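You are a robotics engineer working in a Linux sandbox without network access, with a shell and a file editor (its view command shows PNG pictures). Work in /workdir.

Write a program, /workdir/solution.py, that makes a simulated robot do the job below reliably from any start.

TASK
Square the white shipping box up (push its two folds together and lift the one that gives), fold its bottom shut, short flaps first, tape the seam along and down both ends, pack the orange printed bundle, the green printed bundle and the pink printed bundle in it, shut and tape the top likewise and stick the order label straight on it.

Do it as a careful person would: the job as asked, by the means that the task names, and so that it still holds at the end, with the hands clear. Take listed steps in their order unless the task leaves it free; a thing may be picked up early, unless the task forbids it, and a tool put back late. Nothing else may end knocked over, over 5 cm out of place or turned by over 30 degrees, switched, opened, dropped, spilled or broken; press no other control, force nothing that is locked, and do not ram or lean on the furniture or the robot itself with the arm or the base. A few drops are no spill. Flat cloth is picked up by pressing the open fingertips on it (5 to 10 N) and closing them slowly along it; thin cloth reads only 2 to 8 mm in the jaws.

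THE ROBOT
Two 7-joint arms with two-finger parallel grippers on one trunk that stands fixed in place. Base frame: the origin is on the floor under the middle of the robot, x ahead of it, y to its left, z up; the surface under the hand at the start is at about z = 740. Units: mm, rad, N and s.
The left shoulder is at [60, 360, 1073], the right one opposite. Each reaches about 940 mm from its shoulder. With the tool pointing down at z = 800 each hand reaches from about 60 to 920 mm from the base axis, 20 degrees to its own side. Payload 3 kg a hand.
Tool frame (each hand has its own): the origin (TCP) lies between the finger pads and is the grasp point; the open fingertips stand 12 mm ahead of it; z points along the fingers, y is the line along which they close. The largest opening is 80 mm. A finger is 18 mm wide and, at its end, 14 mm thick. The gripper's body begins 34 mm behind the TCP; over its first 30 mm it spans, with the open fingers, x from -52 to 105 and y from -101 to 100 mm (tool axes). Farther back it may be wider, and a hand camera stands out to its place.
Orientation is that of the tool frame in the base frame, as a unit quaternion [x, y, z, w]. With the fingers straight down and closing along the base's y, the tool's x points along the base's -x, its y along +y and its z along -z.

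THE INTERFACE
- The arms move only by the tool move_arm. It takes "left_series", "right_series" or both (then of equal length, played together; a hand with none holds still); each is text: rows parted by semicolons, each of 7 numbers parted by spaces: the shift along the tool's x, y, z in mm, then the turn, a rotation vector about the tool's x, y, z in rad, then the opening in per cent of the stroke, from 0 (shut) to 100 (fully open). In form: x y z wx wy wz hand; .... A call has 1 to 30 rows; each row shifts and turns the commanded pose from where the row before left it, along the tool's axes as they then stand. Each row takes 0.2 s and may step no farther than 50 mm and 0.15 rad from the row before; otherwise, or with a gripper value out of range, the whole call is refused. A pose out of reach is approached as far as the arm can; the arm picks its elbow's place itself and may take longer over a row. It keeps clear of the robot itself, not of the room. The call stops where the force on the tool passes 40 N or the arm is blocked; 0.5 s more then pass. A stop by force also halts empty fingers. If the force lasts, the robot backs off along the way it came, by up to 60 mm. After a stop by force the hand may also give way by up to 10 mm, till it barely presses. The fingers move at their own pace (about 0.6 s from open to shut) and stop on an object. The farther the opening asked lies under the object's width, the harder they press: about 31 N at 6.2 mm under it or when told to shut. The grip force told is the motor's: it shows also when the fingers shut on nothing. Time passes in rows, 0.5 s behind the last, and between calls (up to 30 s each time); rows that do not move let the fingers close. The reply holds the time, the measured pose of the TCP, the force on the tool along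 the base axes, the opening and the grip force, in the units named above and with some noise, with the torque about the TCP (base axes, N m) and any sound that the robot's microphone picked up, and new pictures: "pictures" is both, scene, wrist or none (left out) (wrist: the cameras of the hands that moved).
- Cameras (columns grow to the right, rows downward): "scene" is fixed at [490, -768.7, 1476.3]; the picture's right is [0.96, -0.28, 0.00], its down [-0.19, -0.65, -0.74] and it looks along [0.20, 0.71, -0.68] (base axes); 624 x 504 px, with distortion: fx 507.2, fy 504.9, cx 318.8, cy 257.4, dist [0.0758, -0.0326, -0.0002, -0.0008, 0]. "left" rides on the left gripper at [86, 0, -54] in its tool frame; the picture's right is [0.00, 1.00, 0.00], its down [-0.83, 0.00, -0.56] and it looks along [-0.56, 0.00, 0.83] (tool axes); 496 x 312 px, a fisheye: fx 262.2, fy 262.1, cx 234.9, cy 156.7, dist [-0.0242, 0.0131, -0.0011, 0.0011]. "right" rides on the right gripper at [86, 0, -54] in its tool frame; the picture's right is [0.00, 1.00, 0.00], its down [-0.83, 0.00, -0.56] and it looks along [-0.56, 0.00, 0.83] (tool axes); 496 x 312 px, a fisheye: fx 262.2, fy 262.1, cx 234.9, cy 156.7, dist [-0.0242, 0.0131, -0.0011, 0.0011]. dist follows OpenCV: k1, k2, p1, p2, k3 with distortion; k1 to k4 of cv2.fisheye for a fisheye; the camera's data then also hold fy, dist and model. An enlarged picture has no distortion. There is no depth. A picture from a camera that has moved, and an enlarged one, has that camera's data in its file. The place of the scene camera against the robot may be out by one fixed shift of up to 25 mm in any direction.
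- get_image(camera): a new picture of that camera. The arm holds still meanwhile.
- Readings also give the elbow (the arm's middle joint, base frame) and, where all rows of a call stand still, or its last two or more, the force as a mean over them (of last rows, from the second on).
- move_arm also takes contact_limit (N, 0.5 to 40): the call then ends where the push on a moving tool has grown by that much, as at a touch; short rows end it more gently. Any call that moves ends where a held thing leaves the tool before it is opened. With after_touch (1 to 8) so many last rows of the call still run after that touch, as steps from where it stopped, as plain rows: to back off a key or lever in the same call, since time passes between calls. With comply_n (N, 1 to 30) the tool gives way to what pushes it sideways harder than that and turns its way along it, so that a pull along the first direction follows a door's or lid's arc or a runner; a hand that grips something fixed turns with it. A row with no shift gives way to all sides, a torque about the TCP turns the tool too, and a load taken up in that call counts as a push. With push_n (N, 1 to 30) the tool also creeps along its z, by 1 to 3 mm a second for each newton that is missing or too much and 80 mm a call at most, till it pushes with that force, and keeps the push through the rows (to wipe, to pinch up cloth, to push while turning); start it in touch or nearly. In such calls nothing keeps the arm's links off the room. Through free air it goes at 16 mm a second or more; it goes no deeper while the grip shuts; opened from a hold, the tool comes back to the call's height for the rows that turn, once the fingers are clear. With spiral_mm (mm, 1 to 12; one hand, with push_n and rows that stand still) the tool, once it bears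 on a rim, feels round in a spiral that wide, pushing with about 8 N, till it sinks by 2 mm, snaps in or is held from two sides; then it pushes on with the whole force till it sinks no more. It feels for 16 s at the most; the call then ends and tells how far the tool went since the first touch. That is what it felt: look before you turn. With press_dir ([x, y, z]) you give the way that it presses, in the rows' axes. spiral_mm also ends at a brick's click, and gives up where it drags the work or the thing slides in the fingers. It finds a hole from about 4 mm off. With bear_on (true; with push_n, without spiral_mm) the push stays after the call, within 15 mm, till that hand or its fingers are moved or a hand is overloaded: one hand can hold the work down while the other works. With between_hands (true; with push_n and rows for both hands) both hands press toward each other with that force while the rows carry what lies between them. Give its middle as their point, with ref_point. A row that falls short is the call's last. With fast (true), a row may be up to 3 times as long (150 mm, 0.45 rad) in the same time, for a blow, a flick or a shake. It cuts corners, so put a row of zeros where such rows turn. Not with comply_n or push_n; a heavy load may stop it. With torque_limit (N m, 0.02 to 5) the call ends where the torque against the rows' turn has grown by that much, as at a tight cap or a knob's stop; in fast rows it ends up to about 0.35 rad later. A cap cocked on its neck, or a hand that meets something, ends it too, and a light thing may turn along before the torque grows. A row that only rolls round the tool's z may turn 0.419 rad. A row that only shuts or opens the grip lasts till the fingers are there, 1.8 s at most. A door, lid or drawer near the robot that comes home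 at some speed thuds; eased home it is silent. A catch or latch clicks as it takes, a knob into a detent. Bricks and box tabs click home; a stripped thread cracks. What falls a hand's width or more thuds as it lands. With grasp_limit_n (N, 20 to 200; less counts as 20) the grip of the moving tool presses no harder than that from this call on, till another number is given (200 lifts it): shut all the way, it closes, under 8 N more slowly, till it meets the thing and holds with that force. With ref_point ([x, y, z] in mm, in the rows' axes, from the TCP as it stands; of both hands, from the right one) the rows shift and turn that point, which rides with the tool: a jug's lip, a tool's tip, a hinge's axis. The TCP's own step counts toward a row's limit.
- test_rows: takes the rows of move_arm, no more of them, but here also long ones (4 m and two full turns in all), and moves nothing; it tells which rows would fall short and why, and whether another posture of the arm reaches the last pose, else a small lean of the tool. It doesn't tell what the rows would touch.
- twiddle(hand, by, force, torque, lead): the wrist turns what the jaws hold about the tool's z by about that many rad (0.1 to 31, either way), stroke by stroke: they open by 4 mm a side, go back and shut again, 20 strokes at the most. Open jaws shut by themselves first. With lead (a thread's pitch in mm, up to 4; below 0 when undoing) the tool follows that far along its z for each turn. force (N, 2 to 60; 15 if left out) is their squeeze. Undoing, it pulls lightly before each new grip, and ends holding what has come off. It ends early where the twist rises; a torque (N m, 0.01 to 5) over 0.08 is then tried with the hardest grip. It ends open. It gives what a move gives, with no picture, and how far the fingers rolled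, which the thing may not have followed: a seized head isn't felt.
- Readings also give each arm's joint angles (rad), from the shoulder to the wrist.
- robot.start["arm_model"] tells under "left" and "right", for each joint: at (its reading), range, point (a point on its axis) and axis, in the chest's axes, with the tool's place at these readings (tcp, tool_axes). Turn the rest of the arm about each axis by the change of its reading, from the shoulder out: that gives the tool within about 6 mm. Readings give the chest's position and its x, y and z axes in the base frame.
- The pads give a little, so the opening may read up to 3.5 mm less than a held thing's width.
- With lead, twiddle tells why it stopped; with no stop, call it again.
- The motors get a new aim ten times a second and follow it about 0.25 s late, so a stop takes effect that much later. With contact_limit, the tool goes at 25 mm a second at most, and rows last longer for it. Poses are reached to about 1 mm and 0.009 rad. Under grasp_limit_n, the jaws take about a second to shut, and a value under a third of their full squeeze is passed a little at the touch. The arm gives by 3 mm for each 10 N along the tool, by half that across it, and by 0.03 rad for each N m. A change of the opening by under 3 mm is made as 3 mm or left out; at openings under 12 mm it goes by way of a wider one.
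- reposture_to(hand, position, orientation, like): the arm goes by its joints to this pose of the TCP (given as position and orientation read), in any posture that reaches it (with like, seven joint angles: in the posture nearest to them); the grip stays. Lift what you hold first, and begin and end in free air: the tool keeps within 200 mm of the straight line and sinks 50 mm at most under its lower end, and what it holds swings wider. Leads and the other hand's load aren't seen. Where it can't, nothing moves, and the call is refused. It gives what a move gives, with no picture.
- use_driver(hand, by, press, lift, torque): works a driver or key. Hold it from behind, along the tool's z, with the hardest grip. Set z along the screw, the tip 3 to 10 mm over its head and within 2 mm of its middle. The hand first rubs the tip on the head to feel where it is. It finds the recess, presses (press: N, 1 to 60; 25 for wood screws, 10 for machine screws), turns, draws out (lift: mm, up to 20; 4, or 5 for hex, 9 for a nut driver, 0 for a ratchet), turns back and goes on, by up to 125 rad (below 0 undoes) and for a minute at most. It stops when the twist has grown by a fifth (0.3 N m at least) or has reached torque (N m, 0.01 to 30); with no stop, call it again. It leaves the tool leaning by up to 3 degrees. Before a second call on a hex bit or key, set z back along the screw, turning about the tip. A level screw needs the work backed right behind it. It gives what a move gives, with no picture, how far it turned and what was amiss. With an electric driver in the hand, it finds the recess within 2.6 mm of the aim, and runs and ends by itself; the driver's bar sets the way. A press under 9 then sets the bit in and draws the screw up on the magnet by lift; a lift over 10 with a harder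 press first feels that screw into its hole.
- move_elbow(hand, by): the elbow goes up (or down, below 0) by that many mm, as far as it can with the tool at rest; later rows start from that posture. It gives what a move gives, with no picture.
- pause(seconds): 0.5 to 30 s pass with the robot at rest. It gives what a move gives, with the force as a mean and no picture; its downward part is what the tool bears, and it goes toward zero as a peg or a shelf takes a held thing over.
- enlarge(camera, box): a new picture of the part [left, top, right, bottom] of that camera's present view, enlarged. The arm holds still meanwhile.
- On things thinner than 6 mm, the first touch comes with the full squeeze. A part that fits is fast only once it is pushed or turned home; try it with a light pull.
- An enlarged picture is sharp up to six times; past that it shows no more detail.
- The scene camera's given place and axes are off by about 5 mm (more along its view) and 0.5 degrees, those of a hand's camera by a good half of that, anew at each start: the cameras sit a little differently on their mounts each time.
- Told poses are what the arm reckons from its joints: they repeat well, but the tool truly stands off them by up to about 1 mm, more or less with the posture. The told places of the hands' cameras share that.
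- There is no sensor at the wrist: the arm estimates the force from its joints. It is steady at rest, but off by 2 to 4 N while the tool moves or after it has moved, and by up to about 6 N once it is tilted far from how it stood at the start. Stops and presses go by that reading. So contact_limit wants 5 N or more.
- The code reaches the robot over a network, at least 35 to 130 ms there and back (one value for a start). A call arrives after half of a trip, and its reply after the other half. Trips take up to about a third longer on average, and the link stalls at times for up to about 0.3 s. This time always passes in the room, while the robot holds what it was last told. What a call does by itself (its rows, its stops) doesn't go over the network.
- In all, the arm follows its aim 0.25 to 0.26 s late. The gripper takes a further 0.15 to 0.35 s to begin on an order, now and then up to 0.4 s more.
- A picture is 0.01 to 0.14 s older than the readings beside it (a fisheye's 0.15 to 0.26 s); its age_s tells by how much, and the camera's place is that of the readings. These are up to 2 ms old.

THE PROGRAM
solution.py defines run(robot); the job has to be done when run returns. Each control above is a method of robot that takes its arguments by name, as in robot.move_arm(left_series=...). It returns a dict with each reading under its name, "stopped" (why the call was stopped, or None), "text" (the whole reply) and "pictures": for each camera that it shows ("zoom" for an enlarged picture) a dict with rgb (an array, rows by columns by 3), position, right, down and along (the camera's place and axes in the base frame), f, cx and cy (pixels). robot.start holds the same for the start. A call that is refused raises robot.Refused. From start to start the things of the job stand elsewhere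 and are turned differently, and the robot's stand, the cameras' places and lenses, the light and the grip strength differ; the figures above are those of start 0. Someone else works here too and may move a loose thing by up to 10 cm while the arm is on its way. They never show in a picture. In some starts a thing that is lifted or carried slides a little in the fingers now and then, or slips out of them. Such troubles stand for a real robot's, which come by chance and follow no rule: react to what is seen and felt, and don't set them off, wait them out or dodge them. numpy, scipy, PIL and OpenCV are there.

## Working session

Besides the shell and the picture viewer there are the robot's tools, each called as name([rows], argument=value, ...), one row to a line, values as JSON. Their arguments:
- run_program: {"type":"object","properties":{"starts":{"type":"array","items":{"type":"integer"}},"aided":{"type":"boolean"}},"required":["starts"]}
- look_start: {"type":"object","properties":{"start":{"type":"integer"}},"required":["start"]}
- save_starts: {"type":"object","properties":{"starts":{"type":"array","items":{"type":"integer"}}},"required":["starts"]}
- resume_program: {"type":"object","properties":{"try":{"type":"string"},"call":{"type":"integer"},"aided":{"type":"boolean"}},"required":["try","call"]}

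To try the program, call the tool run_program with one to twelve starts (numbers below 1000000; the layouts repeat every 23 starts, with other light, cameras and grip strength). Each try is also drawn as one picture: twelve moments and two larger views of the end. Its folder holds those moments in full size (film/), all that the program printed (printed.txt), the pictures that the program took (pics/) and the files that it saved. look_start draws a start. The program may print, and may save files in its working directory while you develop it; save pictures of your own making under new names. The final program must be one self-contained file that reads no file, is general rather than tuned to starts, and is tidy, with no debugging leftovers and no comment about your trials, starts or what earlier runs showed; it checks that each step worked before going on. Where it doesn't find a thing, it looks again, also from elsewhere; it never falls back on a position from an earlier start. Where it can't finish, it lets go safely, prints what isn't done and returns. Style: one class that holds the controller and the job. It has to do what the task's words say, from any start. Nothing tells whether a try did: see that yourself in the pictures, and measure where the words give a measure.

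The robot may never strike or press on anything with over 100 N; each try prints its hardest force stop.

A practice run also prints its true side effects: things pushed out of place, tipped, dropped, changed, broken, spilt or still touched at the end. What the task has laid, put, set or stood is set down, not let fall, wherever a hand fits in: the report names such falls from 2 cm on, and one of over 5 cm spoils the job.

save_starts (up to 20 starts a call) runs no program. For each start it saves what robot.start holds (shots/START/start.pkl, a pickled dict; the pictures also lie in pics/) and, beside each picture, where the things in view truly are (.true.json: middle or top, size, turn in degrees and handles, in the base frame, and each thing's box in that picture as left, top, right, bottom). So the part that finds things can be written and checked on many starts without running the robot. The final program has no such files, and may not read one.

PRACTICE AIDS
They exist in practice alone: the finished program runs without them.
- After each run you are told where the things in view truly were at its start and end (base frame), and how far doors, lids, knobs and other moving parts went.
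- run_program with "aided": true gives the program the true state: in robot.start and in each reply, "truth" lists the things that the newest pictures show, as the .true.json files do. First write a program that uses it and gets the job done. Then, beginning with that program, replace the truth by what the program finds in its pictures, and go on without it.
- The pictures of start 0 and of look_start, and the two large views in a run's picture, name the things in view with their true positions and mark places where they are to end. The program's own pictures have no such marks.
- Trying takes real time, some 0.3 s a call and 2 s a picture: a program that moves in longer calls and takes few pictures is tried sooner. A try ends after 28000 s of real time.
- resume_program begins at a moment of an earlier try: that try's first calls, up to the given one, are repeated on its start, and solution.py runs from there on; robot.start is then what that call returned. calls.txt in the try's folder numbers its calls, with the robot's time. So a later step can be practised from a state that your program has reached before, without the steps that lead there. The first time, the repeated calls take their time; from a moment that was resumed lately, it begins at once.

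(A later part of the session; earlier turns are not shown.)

```bash
cd /workdir && wc -l src/*.py && cat dev/final.py && cat src/a_head.py src/b_vision.py
```

```text
  163 src/a_head.py
  244 src/b_vision.py
  171 src/c_ctrl.py
  183 src/d_look.py
  780 src/e_job.py
   49 src/y_aids.py
    0 src/y_exp.py
   75 src/z_dev.py
 1665 total
import glob, re, sys
src = ''.join(open(f).read().rstrip('\n') + '\n\n' + '\n' * ('c_' in f[-9:-6] and 0) for f in sorted(glob.glob('/workdir/src/[a-x]_*.py')))
lines = [l for l in src.split('\n') if not re.match(r'\s*self\.(trace|log|log_\w+)\(', l)]
src = '\n'.join(lines).rstrip('\n') + '\n\n\ndef run(robot):\n    Packer(robot).work()\n'
src = re.sub(r'\n{3,}(    [#@d])', r'\n\n\1', src)
src = re.sub(r'\n{2,}(class |def |# ------)', r'\n\n\n\1', src)
compile(src, 'solution.py', 'exec'); assert 'self.log' not in src and 'self.trace' not in src
open(sys.argv[1] if len(sys.argv) > 1 else '/workdir/solution.py', 'w').write(src); print(len(src.split('\n')), 'lines')
"""Erect, tape, pack, seal and label a shipping box with two arms.

Lengths are in mm and angles in degrees. A spot is (x, y, yaw) on the table; its
axes are u (along the thing) and n (to the left of u). A hand's pose is (place of
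the TCP, rotation matrix), and a waypoint is a pose with the opening in per cent.
"""
from contextlib import suppress
from functools import partial
from itertools import product

import cv2
import numpy as np
from scipy.spatial.transform import Rotation

X, Y, Z = np.eye(3)
HANDS = ('left', 'right')
SIDE = {'left': 1, 'right': -1}
# The table's height, and how far in from its edge it is free.
TABLE, TABLE_DEEP = 740.0, 350.0
SHOULDER = {'left': np.array([60.0, 360.0, 1073.0]), 'right': np.array([60.0, -360.0, 1073.0])}
WRIST, REACH, APART = 210.0, 790.0, 270.0

# The hand in its own axes, and its bulky parts as (middle, half length in x, half length in y).
TIP, FINGER_HALF, FINGER_THICK = 12.0, 9.0, 14.0
HAND_PARTS = [([0.0, 0.0, -34.0], 32.0, 101.0), ([0.0, 0.0, -90.0], 32.0, 101.0), ([60.0, 0.0, -60.0], 45.0, 25.0)]

# The box: lengths between its creases, and outer half sizes.
LONG, WIDE, DEEP, FLAP, CARD = 270.0, 160.0, 91.0, 80.0, 3.4
HALF_LONG, HALF_WIDE = 138.5, 83.4
# Heights of the short and the long flaps' creases, upside down and upright.
CREASES = {'bottom': (909.0, 912.0), 'top': (830.0, 832.5)}
FLOOR = 748.0

# A bundle's length, and its width and height as it lies flat or on its side.
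BUNDLE_LONG, SECTIONS = 245.0, [(42.0, 28.0), (28.0, 42.0)]
COLOURS = ('orange', 'green', 'pink')
# Ways to take a bundle: the hand's pitch and roll, and how far from the middle.
GRASPS = [(10.0, roll, off_centre) for roll in (0.0, -6.0, 6.0, -12.0, 12.0) for off_centre in (45.0, 65.0)]
# Ways to slide a bundle under the fingertips: where along it they press, and which way they go.
DRAGS = [(0.0, heading) for heading in range(0, 360, 45)] + [(100.0, 0), (-100.0, 180)]

# The tape gun as it lies, from the middle of its handle.
GUN_HEIGHT, GUN_HANDLE = 769.0, 22.0
GUN_GRIP, GUN_LEAN = np.array([65.0, 0.0, 1.0]), 5.0
GUN_HUB = np.array([131.0, 26.0, 793.0])
ROLLER, ROLLER_RADIUS = np.array([235.0, -33.0, 0.0]), 12.0
TAPE_END, END_LEAN = 42.0, 80.0

LABEL, FEEDER = np.array([114.0, 76.0]), np.array([122.0, 118.0])
LABEL_HEIGHT, FEEDER_BEHIND, LABEL_ASIDE = 815.0, 25.0, 38.0

# What each thing covers of the table, as discs (along, aside, radius); the label's includes its feeder.
FOOTPRINTS = {
    'gun': [(along, 0.0, 13.0) for along in range(-55, 70, 15)] + [(131.0, 26.0, 57.0), (235.0, -33.0, 25.0)],
    'hand on gun': [(along, aside, 0.0) for along in (20.0, 59.0, 98.0) for aside in np.linspace(-101.0, 101.0, 9)]
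                   + [(-20.0, 0.0, 25.0)],
    'label': [(along, aside, 0.0) for along in range(-36, 90, 20) for aside in (-59.0, 59.0)]
             + [(-57.0, aside, 0.0) for aside in (-38.0, 0.0, 38.0)],
    'box': [(along, aside, 20.0) for along in range(-120, 121, 30) for aside in range(-140, 141, 35)],
    **{colour: [(along, 0.0, 22.0) for along in range(-105, 106, 21)] for colour in COLOURS},
}

# Joint angles that the arms keep near to in each kind of work.
POSTURES = {
    'home': {'left': [-0.06, -0.25, -0.06, 2.2, 0.0, 1.2, -0.12],
             'right': [0.06, -0.25, 0.06, 2.2, 0.0, 1.2, 0.12]},
    'tip': {'left': [-0.18, -0.11, 0.09, 2.36, 1.59, 1.22, -0.17],
            'right': [0.17, -0.11, -0.3, 2.35, 1.54, 1.22, -0.17]},
    'turn': {'left': [0.09, 0.6, -0.06, 1.4, 1.25, 1.7, -2.04],
             'right': [0.14, 0.0, -0.3, 2.3, 1.45, 1.3, -2.26]},
    'label': {'right': [1.8, 1.0, -1.3, 2.1, 0.9, 0.3, 1.8]},
}


def unit(vector):
    return np.asarray(vector, float) / np.linalg.norm(vector)


def turn(axis, angle):
    return Rotation.from_rotvec(unit(axis) * np.radians(angle)).as_matrix()


def cos(angle):
    return np.cos(np.radians(angle))


def sin(angle):
    return np.sin(np.radians(angle))


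def frame(z, x):
    """The rotation whose z axis is z and whose x axis is nearest to x."""
    z = unit(z)
    x = unit(x - z * (x @ z))
    return np.column_stack([x, np.cross(z, x), z])


def axes(spot, height=0.0):
    """A spot's middle at some height, and its axes u and n."""
    x, y, yaw = spot[:3]
    return np.array([x, y, height]), turn(Z, yaw) @ X, turn(Z, yaw) @ Y


def downward(camera, lean=0.0, toward=None):
    """Fingers down with the camera on the given side, the wrist leaning toward a side."""
    return turn(np.cross(Z, camera if toward is None else toward), lean) @ frame(-Z, camera)


def resting(point, normal, rotation, opening=0.0):
    """The waypoint at which the fingertips just touch a face around a point."""
    across = FINGER_THICK + 0.4 * opening
    lift = FINGER_HALF * abs(rotation[:, 0] @ normal) + across * abs(rotation[:, 1] @ normal)
    return point + lift * normal - TIP * rotation[:, 2], rotation, opening


def shifted(waypoint, shift):
    return (waypoint[0] + shift, *waypoint[1:])


def raised(waypoint, height):
    return shifted(waypoint, max(0.0, height - waypoint[0][2]) * Z)


def bearing(vector):
    return np.degrees(np.arctan2(vector[1], vector[0]))


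def stretch(hand, waypoint):
    """How far the wrist is from the shoulder."""
    return np.linalg.norm(waypoint[0] - WRIST * waypoint[1][:, 2] - SHOULDER[hand])


def clearance(spot, half_long, half_wide, things):
    """How far a rectangle on the table stays from things, given by their names and spots."""
    discs = np.vstack([np.array(FOOTPRINTS[name]) @ turn(Z, where[2]).T + [*(where[:2] - spot[:2]), 0.0]
                       for name, where in things.items()]) @ turn(Z, spot[2])
    beyond = np.abs(discs[:, :2]) - [half_long, half_wide]
    return np.min(np.linalg.norm(np.maximum(beyond, 0.0), axis=1) + np.minimum(beyond.max(1), 0.0) - discs[:, 2])


def hand_clearance(waypoint, things):
    """How far the gripper's body and its camera stay from tall things, with the fingers about down."""
    place, rotation = waypoint[:2]
    return min(clearance([*(place + rotation @ middle)[:2], bearing(rotation[:, 0])],
                         half_x, half_y * np.hypot(*rotation[:2, 1]), things) for middle, half_x, half_y in HAND_PARTS)


def reaching(hand, place, rotation):
    """A pose, leaned about its fingertips toward the shoulder as far as the arm needs to get there."""
    tip = place + TIP * rotation[:, 2]
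    for lean in range(25):
        leaned = turn(np.cross(Z, SHOULDER[hand] - tip), lean) @ rotation
        if stretch(hand, (tip - TIP * leaned[:, 2], leaned)) < REACH + 6.0:
            break
    return tip - TIP * leaned[:, 2], leaned


def last_joint(hand, waypoint):
    """About where the last joint stands with the fingers down; it runs from -209 to 119."""
    angle = bearing(-waypoint[1][:, 0]) - bearing(waypoint[0] - SHOULDER[hand])
    return (SIDE[hand] * angle + 225.0) % 360.0 - 225.0


# ---------------------------------------------------------------- finding things
# A model is a list of features (tone, points, inward) in a thing's own axes. With
# inward given, the tone steps up across the points; with None, it is high at them.

def project(picture, points):
    """The columns and rows at which a hand's fisheye sees points."""
    view = np.array([picture['right'], picture['down'], picture['along']], np.float32)
    x, y, z = np.moveaxis((points - picture['position']).astype(np.float32) @ view.T, -1, 0)
    radius = np.hypot(x, y) + np.float32(1e-6)
    angle = np.arctan2(radius, z)
    scale = angle * np.polyval(np.float32([*picture['dist'][3::-1], 1.0]), angle * angle) / radius
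    return picture['f'] * x * scale + picture['cx'], picture['fy'] * y * scale + picture['cy']


def tones(rgb):
    """Maps of a picture's brightness and colours, scaled so that 1 is a clear difference."""
    red, green, blue = np.log(cv2.GaussianBlur(rgb.astype(np.float32), (0, 0), 0.6) + 8.0).transpose(2, 0, 1)
    hues = {'orange': np.minimum(red - green, green - blue), 'pink': np.minimum(red - green, 3.0 * (blue - green) + 0.1),
            'green': green - np.maximum(red, blue), 'red': red - green - np.abs(green - blue)}
    return {'light': red / 0.25, 'warm': (red - blue) / 0.2,
            'plain': cv2.erode(np.minimum(0.35 - np.ptp([red, green, blue], axis=0), 0.0), np.ones((3, 3))) / 0.1,
            'rim': cv2.morphologyEx(red - blue, cv2.MORPH_TOPHAT, np.ones((7, 7))) / 0.09 - 0.45,
            **{hue: np.maximum(level - 0.1, 0.0) / 0.2 for hue, level in hues.items()}}


def sample(picture, tone, points, spread=0):
    """A tone at points (rows, columns, 3), its peaks widened by spread pixels; NaN out of view."""
    maps = picture['tones']
    if spread and (tone, spread) not in maps:
        maps[tone, spread] = cv2.GaussianBlur(cv2.dilate(maps[tone], np.ones((2 * spread - 1,) * 2)), (0, 0), spread / 2)
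    columns, rows = project(picture, points)
    return cv2.remap(maps[tone, spread] if spread else maps[tone], columns.astype(np.float32), rows.astype(np.float32),
                     cv2.INTER_LINEAR, borderMode=cv2.BORDER_CONSTANT, borderValue=np.nan)


def match(pictures, model, poses, width):
    """How well a model fits, from 0 to 1, at each pose (x, y, yaw, rise), to within width."""
    def placed(points):
        cosine, sine = cos(poses[:, 2:3]), sin(poses[:, 2:3])
        return np.stack([poses[:, :1] + cosine * points[:, 0] - sine * points[:, 1],
                         poses[:, 1:2] + sine * points[:, 0] + cosine * points[:, 1], poses[:, 3:4] + points[:, 2]], -1)

    total = seen = 0.0
    for tone, points, inward in model:
        spots = [placed(points)] if inward is None else [placed(points + side * width * inward) for side in (1, -1)]
        for picture in pictures:
            if inward is None:
                level = sample(picture, tone, spots[0], max(1, round(width)))
            else:
                level = sample(picture, tone, spots[0]) - sample(picture, tone, spots[1])
            total, seen = total + np.nansum(np.tanh(level), 1), seen + np.isfinite(level).sum(1)
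    return total / np.maximum(seen, sum(len(points) for _, points, _ in model))


def fit(pictures, build, guess, spans, step=8.0):
    """Search the poses (x, y, yaw, rise, shape) within spans of a guess; return the best and its match."""
    size = max(np.hypot(*points[:, :2].T).max() for _, points, _ in build(guess[4]))
    scale = np.array([1.0, 1.0, 70.0 / size, 1.0, 0.5])

    def grid(centre, counts, pace):
        lines = [value + pace * unit_step * np.arange(-count, count + 1)
                 for value, count, unit_step in zip(centre, counts, scale)]
        return np.stack(np.meshgrid(*lines), -1).reshape(-1, 5)

    def scores(poses, width):
        result = np.zeros(len(poses))
        for shape in np.unique(poses[:, 4]):
            same = np.flatnonzero(poses[:, 4] == shape)
            for part in np.array_split(same, len(same) // 2000 + 1):
                result[part] = match(pictures, build(shape), poses[part].astype(np.float32), width)
        return result

    poses = grid(guess, np.round(np.array(spans) / scale / step).astype(int), step)
    rough, found = scores(poses, 0.9 * step), []
    for _ in range(4):
        pose = poses[np.argmax(rough)]
        rough[np.abs((poses - pose) / scale).max(1) < 2.1 * step] = -1.0
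        for pace, width in (step / 2, 0.7 * step), (step / 4, 0.4 * step), (step / 8, step / 4), (step / 20, step / 4):
            for _ in range(6):
                near = grid(pose, np.sign(spans).astype(int), pace)
                before, pose = pose, near[np.argmax(scores(near, width))]
                if np.allclose(before, pose):
                    break
        found.append((pose, scores(pose[None], 0.4 * step)[0]))
    return max(found, key=lambda each: each[1])


def edge(tone, start, end, inward=None, count=10):
    return tone, np.linspace(start, end, 2 * count + 1)[1::2], None if inward is None else unit(inward)


def sides(tone, half_long, half_wide, height, count, middle=(0.0, 0.0)):
    """The two edges along x of a level rectangle."""
    return [edge(tone, *([middle[0] + end * half_long, middle[1] + side * half_wide, height] for end in (-1, 1)), -side * Y, count)
            for side in (-1, 1)]


def ends(tone, half_long, half_wide, height, count, middle=(0.0, 0.0)):
    """The two edges along y of a level rectangle."""
    return [edge(tone, *([middle[0] + end * half_long, middle[1] + side * half_wide, height] for side in (-1, 1)), -end * X, count)
            for end in (-1, 1)]


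def outline(tone, half_long, half_wide, height, count, middle=(0.0, 0.0)):
    return (sides(tone, half_long, half_wide, height, count, middle)
            + ends(tone, half_long, half_wide, height, count, middle))


def pads_model(opening):
    """The dark pads against the grey fingers, for a hand that points down with its camera behind."""
    features = []
    for side in -1, 1:
        tip, heel, far = np.array([[-8.0, 9.3, -11.5], [-8.0, 9.3, 4.0], [10.0, 9.3, 4.0]]) * [1, side, 1] + side * opening / 2 * Y
        features += [edge('light', tip, heel, side * Y, 6), edge('light', heel, far, side * Y + Z, 6),
                     edge('light', tip, tip - 7.0 * side * Y, -Z, 4)]
    return features


def flat_model(_):
    return outline('light', (LONG + WIDE) / 2, FLAP + DEEP / 2, TABLE + 10.0, 14)


def sleeve_model(corner):
    """The top wall of the sleeve as it lies, and the end wall that leans away from the left hand."""
    slope, half = cos(corner) * X + sin(corner) * Z, (FLAP + DEEP / 2) * Y
    foot = (TABLE + 2 * CARD) * Z - (LONG + WIDE * cos(corner)) / 2 * X
    return (outline('light', LONG / 2, half[1], foot[2] + WIDE * slope[2], 12, (WIDE / 2 * slope[0], 0.0))
            + [edge('light', foot + side * half, foot + side * half + WIDE * slope, -side * Y, 6) for side in (-1, 1)]
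            + [edge('light', foot - half, foot + half, slope, 8)])


def rims(height, corner, short):
    """The brown cut edges of flaps that stand upright."""
    across = (WIDE + CARD) / 2 * np.array([cos(corner), sin(corner), 0.0])
    pairs = [(side * across, 131.0 * X) for side in (-1, 1)] + [(end * 136.0 * X, 0.94 * across) for end in (-1, 1) if short]
    return [edge('rim', height * Z + middle - half, height * Z + middle + half, count=14) for middle, half in pairs]


def upturned_model(corner):
    return rims(CREASES['bottom'][1] + FLAP, corner, True)


def half_shut_model(_):
    """Upside down, with the short flaps folded in."""
    flaps = [ends('light', FLAP / 2, 50.0, CREASES['bottom'][0], 7, (end * (LONG - FLAP) / 2, 0.0)) for end in (-1, 1)]
    return rims(CREASES['bottom'][1] + FLAP, 90.0, False) + flaps[0] + flaps[1]


def upright_model(_):
    return rims(CREASES['top'][1] + FLAP, 90.0, True)


def spread_model(angle):
    """Upright, with the long flaps bent out by an angle."""
    features = []
    for side in -1, 1:
        out, crease = sin(angle) * side * Y + cos(angle) * Z, side * (WIDE + CARD) / 2 * Y + CREASES['top'][1] * Z
        for start in crease, crease + FLAP * out:
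            features.append(edge('light', start - 125.0 * X, start + 125.0 * X, out if start is crease else -out))
        features += [edge('light', crease + 133.0 * end * X, crease + 133.0 * end * X + FLAP * out, -end * X, 7) for end in (-1, 1)]
    return features


def shut_model(height):
    """The white top on either side of the tape."""
    return (sides('light', 130.0, HALF_WIDE - 1.0, height, 12)
            + ends('light', 136.0, 22.0, height, 6, (0.0, -56.0)) + ends('light', 136.0, 22.0, height, 6, (0.0, 56.0)))


def bands(width, height):
    """The two tan bands round a bundle."""
    return [feature for end in (-1, 1) for feature in ends('warm', 6.0, width / 2, height, 4, (end * 89.5, 0.0))]


def packed_model(colour, width, height, _):
    """A bundle's coloured end caps."""
    return [feature for end in (-1, 1) for feature in outline(colour, 8.6, width / 2, height, 3, (end * 114.0, 0.0))]


def bundle_model(colour, _):
    width, height = SECTIONS[0][0], TABLE + SECTIONS[0][1]
    return packed_model(colour, width, height, _) + sides('light', 100.0, width / 2, height, 6)


def overturned_model(width, height, _):
    """A bundle with a plain face up: it has the bands but no caps."""
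    return (bands(width, height) + outline('light', BUNDLE_LONG / 2, width / 2, height, 5)
            + [edge('plain', [end * 115.0, -9.0, height], [end * 115.0, 9.0, height], count=7) for end in (-1, 1)])


def held_model(colour, width, thickness, middle, pitch):
    """A bundle about the point where it is held, its far end tipped down by pitch."""
    top = thickness / 2
    features = packed_model(colour, width, top, None) + bands(width, top) + sides('light', 40.0, width / 2, top, 6, (40.0, 0.0))
    return [(tone, (points + middle) @ turn(Y, pitch).T, turn(Y, pitch) @ inward) for tone, points, inward in features]


def gun_model(_):
    """The red handle and the red hub of the roll."""
    around = np.array([turn(Z, angle) @ X for angle in range(0, 360, 18)])
    return sides('red', 55.0, 11.5, 774.0, 10, (5.0, 0.0)) + [('red', GUN_HUB + 35.5 * around, -around)]


def label_model(_):
    return outline('light', LABEL[0] / 2, LABEL[1] / 2, LABEL_HEIGHT, 8)


def stuck_label_model(_):
    """The label's edges where it lies over the tape."""
    half_long, half_wide, height = *LABEL / 2, CREASES['top'][1] + CARD / 2
    return ([edge('orange', [-half_long, half_wide, height], [half_long, half_wide, height], Y, 7)]
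            + [edge('orange', [end * half_long, half_wide - 12.0, height], [end * half_long, half_wide, height], end * X, 6)
               for end in (-1, 1)])


def table_model(_):
    return [edge('warm', [0.0, -600.0, TABLE], [0.0, 600.0, TABLE], -X, 80)]


def tape_model(height):
    return [edge('orange', [-130.0, aside, height], [130.0, aside, height], count=13) for aside in (-12.0, 12.0)]


# The states of the box: model, its shape and the shape's span, least match, and the hands' height for a look.
STATES = {
    'flat': (flat_model, 0.0, 0.0, 0.6, 1030.0),
    'sleeve': (sleeve_model, 60.0, 40.0, 0.45, 1100.0),
    'upturned': (upturned_model, 90.0, 20.0, 0.33, 1170.0),
    'half shut': (half_shut_model, 0.0, 0.0, 0.55, 1170.0),
    'bottom shut': (shut_model, CREASES['bottom'][1] + CARD / 2, 0.0, 0.6, 1100.0),
    'upright': (upright_model, 0.0, 0.0, 0.33, 1090.0),
    'spread': (spread_model, 78.0, 12.0, 0.55, 1090.0),
    'top shut': (shut_model, CREASES['top'][1] + CARD / 2, 0.0, 0.65, 1020.0),
}
# The things on the table: model and least match for each way to lie, and the middle and spans of where they may be.
OVERTURNED = [(partial(overturned_model, width, TABLE + height), 0.55) for width, height in SECTIONS]
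THINGS = {
    'gun': ([(gun_model, 0.55)], (700.0, -350.0, 0.0), (230.0, 300.0, 80.0)),
    'label': ([(label_model, 0.5)], (800.0, -520.0, 0.0), (220.0, 220.0, 45.0)),
    **{colour: ([(partial(bundle_model, colour), 0.4), *OVERTURNED], (770.0, 230.0, 0.0), (230.0, 470.0, 90.0))
       for colour in COLOURS},
}
```

```bash
cd /workdir && cat src/c_ctrl.py src/d_look.py
```

```text
class Packer:
    """Drives the robot through the job. A step that cannot be done raises RuntimeError."""

    def __init__(self, robot):
        self.robot = robot
        self.reading = dict(robot.start)
        self.aim = {hand: self.pose(hand) for hand in HANDS}
        self.opening = {hand: 100.0 for hand in HANDS}
        self.heard = ''
        self.mounts = {hand: np.zeros(3) for hand in HANDS}
        self.pictures = []
        self.things = {}
        self.table_edge = None
        self.box = None
        self.corner = None
        self.state = 'flat'
        self.held = None
        self.put_down = None

    # ------------------------------------------------------------ controller

    def pose(self, hand):
        return (np.array(self.reading[hand + '_position'], float),
                Rotation.from_quat(self.reading[hand + '_orientation']).as_matrix())

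    def force(self, hand):
        return np.array(self.reading[hand + '_contact_force'], float)

    def torque(self, hand):
        return np.array(self.reading[hand + '_ft_torque'], float)

    def width(self, hand):
        return self.reading[hand + '_width']

    def holds(self, hand, thickness):
        return abs(self.width(hand) - thickness) < 4.5

    def section(self, hand):
        """The width and height of the bundle in a hand, or None if it holds none."""
        return next((section for section in SECTIONS if self.holds(hand, section[0])), None)

    def hears(self, sound):
        """Tell whether a sound has come since it was last asked for."""
        came, self.heard = sound in self.heard, self.heard.replace(sound, '')
        return came

    def note(self, reply):
        self.reading.update(reply)
        self.heard += str(reply.get('heard') or '')
        return reply

    def move(self, left=None, right=None, step=45.0, swing=8.0, settle=0, may_stop=False, **options):
        """Play waypoints with one hand or both in step; tell whether they got to the end.

        A waypoint may be short or hold None for what stays as it is. No row goes
        farther than step or turns more than swing; settle rows stand still at the end.
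        """
        ways = {hand: way if isinstance(way, list) else [way]
                for hand, way in zip(HANDS, (left, right)) if way is not None}
        tracks = {hand: [(*self.aim[hand], self.opening[hand])] for hand in ways}
        for index in range(max(map(len, ways.values()))):
            legs, count = {}, 1
            for hand, way in ways.items():
                start, given = tracks[hand][-1], (*way[min(index, len(way) - 1)], None, None)
                place, rotation, opening = (old if new is None else new for old, new in zip(start, given))
                place, rotation = reaching(hand, np.asarray(place, float), rotation)
                shift = place - start[0]
                spin = Rotation.from_matrix(start[1].T @ rotation).as_rotvec()
                legs[hand] = start, shift, spin, opening
                rows = max(np.linalg.norm(shift) / step, np.degrees(np.linalg.norm(spin)) / swing)
                count = max(count, int(np.ceil(rows)))
            for hand, (start, shift, spin, opening) in legs.items():
                tracks[hand] += [(start[0] + shift * part,
                                  start[1] @ Rotation.from_rotvec(spin * part).as_matrix(), opening)
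                                 for part in np.arange(1, count + 1) / count]
        for track in tracks.values():
            track += [track[-1]] * settle
        total = len(track)
        for first in range(0, total - 1, 30):
            parts = {hand: track[first:first + 31] for hand, track in tracks.items()}
            series = {hand + '_series': self.rows(part) for hand, part in parts.items()}
            reply = self.note(self.robot.move_arm(**series, **options))
            for hand, part in parts.items():
                self.aim[hand], self.opening[hand] = part[-1][:2], part[-1][2]
            why = reply['stopped'] or ('a pose is out of reach' if 'out of reach' in reply['text'] else None)
            if why:
                self.aim.update({hand: self.pose(hand) for hand in (HANDS if reply['stopped'] else ways)})
                if not may_stop:
                    raise RuntimeError(why)
                return False
        return True

    @staticmethod
    def rows(track):
        return '; '.join(
            '%.3f %.3f %.3f %.6f %.6f %.6f %.1f' % (
                *(before.T @ (place - origin)), *Rotation.from_matrix(before.T @ rotation).as_rotvec(), opening)
            for (origin, before, _), (place, rotation, opening) in zip(track, track[1:]))

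    def both(self, waypoint, stages, **options):
        """Move both hands through waypoint(hand, *stage) for each stage."""
        return self.move(*([waypoint(hand, *stage) for stage in stages] for hand in HANDS), **options)

    def grip(self, opening, *hands):
        self.move(**{hand: (None, None, opening) for hand in hands}, settle=4, may_stop=True)

    def rise(self, height, *hands, **options):
        """Take hands straight up to at least this height."""
        self.move(**{hand: raised(self.aim[hand], height) for hand in hands or HANDS}, **options)

    def press(self, hand, depth, force):
        """Go down by up to depth; where the fingertips meet something, stay pressing on it with about this force."""
        if not self.move(**{hand: shifted(self.aim[hand], -depth * Z)}, step=4.0, settle=1, contact_limit=force, may_stop=True):
            self.move(**{hand: shifted(self.pose(hand), -0.35 * force * Z)}, settle=2)

    def drag(self, name, hand, press, shift):
        """Slide a thing over the table under the shut fingertips."""
        self.travel(960.0, **{hand: press})
        self.move(**{hand: shifted(press, 25.0 * Z)}, step=15.0, settle=1, contact_limit=10)
        self.press(hand, 30.0, 7.0)
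        self.move(**{hand: shifted(self.aim[hand], shift)}, step=8.0, settle=1, may_stop=True)
        self.trace('dragged')
        self.rise(960.0, hand, step=20.0)
        self.things[name] = self.things[name] + shift

    def travel(self, height, left=None, right=None, **options):
        """Bring hands over their waypoints at this height or more; they swivel well apart, each the way it can."""
        goals = {hand: raised(goal, height) for hand, goal in zip(HANDS, (left, right)) if goal is not None}
        starts = {hand: raised(self.aim[hand], height) if hand in goals else self.aim[hand] for hand in HANDS}
        joints = {hand: (last_joint(hand, starts[hand]), last_joint(hand, goal)) for hand, goal in goals.items()}
        ways = {hand: [starts[hand]] for hand in goals}
        if max(abs(first - last) for first, last in joints.values()) > 25.0:
            for part in 0.0, 0.5, 1.0:
                places = {hand: start[0] + part * (goals.get(hand, start)[0] - start[0]) for hand, start in starts.items()}
                gap = places['left'] - places['right']
                lack = max(0.0, np.sqrt(max(0.0, APART ** 2 - gap[0] ** 2)) - gap[1]) / len(goals)
                for hand, goal in goals.items():
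                    heading = bearing(places[hand] - SHOULDER[hand]) + SIDE[hand] * np.mean(joints[hand])
                    rotation = {0.0: starts[hand][1], 0.5: downward(turn(Z, heading) @ -X), 1.0: goal[1]}[part]
                    ways[hand].append((places[hand] + SIDE[hand] * lack * Y, rotation))
        self.move(**{hand: way + [goals[hand]] for hand, way in ways.items()}, **options)
        self.true_up(*goals)

    def true_up(self, *hands):
        """In free air, take out what the reckoned aim has drifted from the pose that the arm tells."""
        for hand in hands:
            (place, rotation), (aimed_place, aimed) = self.pose(hand), self.aim[hand]
            error = Rotation.from_matrix(aimed.T @ rotation).as_rotvec()
            if np.linalg.norm(place - aimed_place) > 1.5 or np.linalg.norm(error) > 0.012:
                self.aim[hand] = place, aimed @ Rotation.from_rotvec(0.6 * error).as_matrix()

    def wait(self, seconds):
        self.note(self.robot.pause(seconds=seconds))

    def repose(self, hand, waypoint, posture):
        place, rotation = reaching(hand, *waypoint[:2])
        self.note(self.robot.reposture_to(hand=hand, position=place.tolist(), like=POSTURES[posture][hand],
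                                          orientation=Rotation.from_matrix(rotation).as_quat().tolist()))
        self.aim[hand] = self.pose(hand)

    def go_home(self, *hands):
        hands = hands or HANDS
        self.rise(1100.0, *hands, may_stop=True)
        for hand in hands:
            self.repose(hand, (np.array([520.0, 300.0 * SIDE[hand], 1130.0]), downward(-X)), 'home')

    def hover(self, centre, side, apart, height):
        """Hold both hands above a thing, their cameras looking in from two sides."""
        self.travel(height, *((centre + SIDE[hand] * apart * side, downward(SIDE[hand] * side)) for hand in HANDS),
                    settle=1)

    # ------------------------------------------------------------ looking

    def look(self, *hands):
        """Take new pictures with these hands."""
        self.pictures = []
        for hand in hands or HANDS:
            picture = self.note(self.robot.get_image(camera=hand))['pictures'][hand]
            place = picture['position'] + self.mounts[hand] @ [picture['right'], picture['down'], picture['along']]
            self.pictures.append({**picture, 'position': place, 'tones': tones(picture['rgb'])})

    def find(self, model, spot, spans, step=8.0, shape=(0.0, 0.0)):
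        """Fit a model to the last pictures; return its spot, its shape and how well it matches."""
        pose, quality = fit(self.pictures, model, [*spot, 0.0, shape[0]], [*spans, 0.0, shape[1]], step)
        return pose[:3], pose[4], quality

    def calibrate(self, hand):
        """Find how the camera sits on its mount from where it sees the open fingers."""
        self.look(hand)
        place, rotation = self.pose(hand)
        guess = [*place[:2], bearing(-rotation[:, 0]), place[2], self.width(hand)]
        pose, quality = fit(self.pictures, pads_model, guess, [10.0, 10.0, 0.0, 10.0, 0.0], 2.0)
        if quality > 0.7:
            self.mounts[hand] += [self.pictures[0][axis] @ (place - pose[[0, 1, 3]]) for axis in ('right', 'down', 'along')]

    def locate(self, name, guess, spans):
        """Note where a thing lies if the last pictures show it near a guess; tell whether they do."""
        for model, least in THINGS[name][0]:
            spot, _, quality = self.find(model, guess, spans)
            if quality >= least:
                self.things[name] = spot
                return True
        return False

    def search(self, names, *hands):
        """Look over the table from one place after another until these things are found; return those that are not."""
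        for ahead, aside, height in (520.0, 300.0, 1130.0), (680.0, 240.0, 1090.0), (600.0, 450.0, 1060.0):
            if names:
                self.travel(height, **{hand: ([ahead, SIDE[hand] * aside, height], downward(-X)) for hand in hands}, settle=1)
                self.look(*hands)
                names = [name for name in names if not self.locate(name, *THINGS[name][1:])]
        return names

    def survey(self):
        """Find the table's edge and everything on the table."""
        for hand in HANDS:
            self.calibrate(hand)
        self.go_home()
        missing = self.search(list(THINGS), *HANDS)
        if missing:
            raise RuntimeError('not found: ' + ', '.join(missing))
        self.table_edge = self.find(table_model, (550.0, 0.0, 0.0), (90.0, 0.0, 0.0))[0][0]
        self.box = self.find(flat_model, (720.0, 0.0, -90.0), (130.0, 220.0, 28.0), 12.0)[0]
        self.look_at_box('flat')

    def look_at(self, name, height):
        """Find a thing on the table anew from right above it, following it if it has been moved."""
        hands = HANDS if name in COLOURS else ['right']
        for _ in range(4):
            guess = self.things[name]
            hand = max(hands, key=lambda each: SIDE[each] * guess[1])
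            self.travel(height, **{hand: (axes(guess)[0] - 50.0 * (name != 'gun') * X, downward(-X))}, settle=1)
            self.look(hand)
            found = self.locate(name, guess, (136.0, 136.0, THINGS[name][2][2]))
            if found and np.linalg.norm((self.things[name] - guess)[:2]) < 40.0:
                return
            self.go_home(hand)
            for hand in hands:
                if not found:
                    found = not self.search([name], hand)
                    self.go_home(hand)
            if not found:
                break
        raise RuntimeError('not found: ' + name)

    def look_at_box(self, *states):
        """Find the box from above, and which of these states it is in."""
        height, wider = max(STATES[state][4] for state in states), 0.0
        for _ in range(4):
            centre, u, n = axes(self.box)
            side, apart = (-u, 160.0) if self.box[2] < -55.0 else (n, 85.0)
            self.hover(centre, side, apart + 20.0 * wider, min(1190.0, height + 40.0 * wider))
            self.look()
            found = []
            for state in states:
                model, *shape, least, _ = STATES[state]
                spans = np.array([110.0, 110.0, 16.0]) + wider * np.array([30.0, 30.0, 12.0])
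                spot, corner, quality = self.find(model, self.box, spans, 10.0, shape)
                if quality >= least:
                    found.append((quality, state, spot, corner))
            if not found:
                wider += 1.0
                continue
            _, self.state, self.box, self.corner = max(found, key=lambda each: each[0])
            if np.linalg.norm(self.box[:2] - centre[:2]) < 50.0:
                return
        raise RuntimeError('the box is not seen as ' + ' or '.join(states))

    def sees_box(self, state, otherwise):
        self.look_at_box(state, otherwise)
        return self.state == state

    def sees_open_sleeve(self):
        return self.sees_box('sleeve', 'flat') and self.corner > 60.0

    def look_at_held_flaps(self, end):
        """See that the long flaps lie shut under the left hand, and where the box now stands."""
        centre, u, n = axes(self.box, CREASES[end][1] + 190.0)
        self.move(right=(centre + 55.0 * u - 85.0 * n, downward(-n)), settle=1)
        self.look('right')
        spot, _, quality = self.find(shut_model, self.box, (25.0, 25.0, 8.0), 6.0, (CREASES[end][1] + CARD / 2, 0.0))
        self.log('held flaps', quality, spot - self.box)
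        if quality < 0.45:
            raise RuntimeError('the long flaps are not shut')
        self.box = spot

    def sees_gun_below(self):
        """From just over the handle, see that the gun still lies where it was found."""
        self.look('right')
        spot, _, quality = self.find(gun_model, self.things['gun'], (24.0, 24.0, 8.0), 4.0)
        self.log('below', quality, spot - self.things['gun'])
        return quality > 0.45 and np.all(np.abs(spot - self.things['gun']) < [9.0, 7.0, 4.0])

    def sees_gun_at(self, place):
        self.look_at('gun', 1030.0)
        self.log('back', self.things['gun'] - place)
        return np.all(np.abs(self.things['gun'] - place) < [12.0, 12.0, 6.0])

    def sees_label_on_feeder(self):
        self.look('right')
        quality = self.find(label_model, self.things['label'], (12.0, 12.0, 6.0), 6.0)[2]
        self.log('feeder', quality)
        return quality > 0.6

    def sees_label_on_box(self):
        """See that the label lies straight on the top, by the piece of tape that it covers."""
        self.go_home()
        self.look_at_box('top shut')
        centre, _, n = axes(self.box)
        spot, _, quality = self.find(stuck_label_model, (*(centre - LABEL_ASIDE * n)[:2], self.box[2]), (40.0, 16.0, 12.0), 4.0)
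        self.log('label', quality, spot - self.box)
        self.log_label()
        return quality > 0.6 and abs(spot[2] - self.box[2]) < 5.0

    def sees_tape(self, end):
        quality = self.find(tape_model, self.box, (0.0, 12.0, 4.0), 4.0, (CREASES[end][1] + CARD / 2, 0.0))[2]
        self.log('tape', quality)
        return quality > 0.75

    def faces_in_box(self):
        """The bundles' faces that the last pictures show on the floor of the box or on another bundle."""
        flat = [(SECTIONS[0][0], FLOOR + layers * SECTIONS[0][1]) for layers in (1, 2)]
        models = [(colour, partial(packed_model, colour, *way), 0.25) for colour in COLOURS for way in flat]
        models += [('plain', partial(overturned_model, *way), 0.5) for way in (*flat, (SECTIONS[1][0], FLOOR + SECTIONS[1][1]))]
        return {face for face, model, least in models if self.find(model, self.box, (30.0, 60.0, 12.0), 6.0)[2] > least}

    def sees_in_box(self, faces):
        self.look_at_box('spread')
        self.log_box(faces)
        return bool(faces & self.faces_in_box())

    def look_at_held_bundle(self, hand, colour):
        """Let the other hand see how the bundle sits in the fingers, and where the box stands under it."""
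        watcher = HANDS[hand == 'left']
        centre, _, n = axes(self.box, 1130.0)
        out = SIDE[watcher] * n
        self.travel(1130.0, **{watcher: (centre + 215.0 * out, downward(out, 12.0))}, settle=1)
        self.look(watcher)
        spot, _, quality = self.find(spread_model, self.box, (110.0, 110.0, 16.0), 10.0, (self.corner, 0.0))
        self.log('box', quality, spot - self.box)
        if quality > 0.5 and np.linalg.norm((spot - self.box)[:2]) > 6.0:
            self.box = spot
        if not self.section(hand):
            raise RuntimeError('the %s bundle has slipped' % colour)
        (place, rotation), picture = self.pose(hand), self.pictures[0]
        middle, lying = self.held[0] @ self.held[1], rotation @ self.held[1]
        seen = {**picture, 'position': (picture['position'] - place) @ lying,
                **{axis: picture[axis] @ lying for axis in ('right', 'down', 'along')}}
        (along, *_, pitch), quality = fit([seen], partial(held_model, colour, *self.section(hand), middle), [0.0, 0.0, 0.0, 0.0, 10.0],
                                          (36.0, 0.0, 0.0, 0.0, 24.0), 6.0)
        self.log('held', quality, along, pitch)
        if quality < 0.22:
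            raise RuntimeError('the %s bundle is not seen in the hand' % colour)
        self.held = self.held[1] @ (turn(Y, pitch) @ middle + along * X), self.held[1] @ turn(Y, pitch)
```

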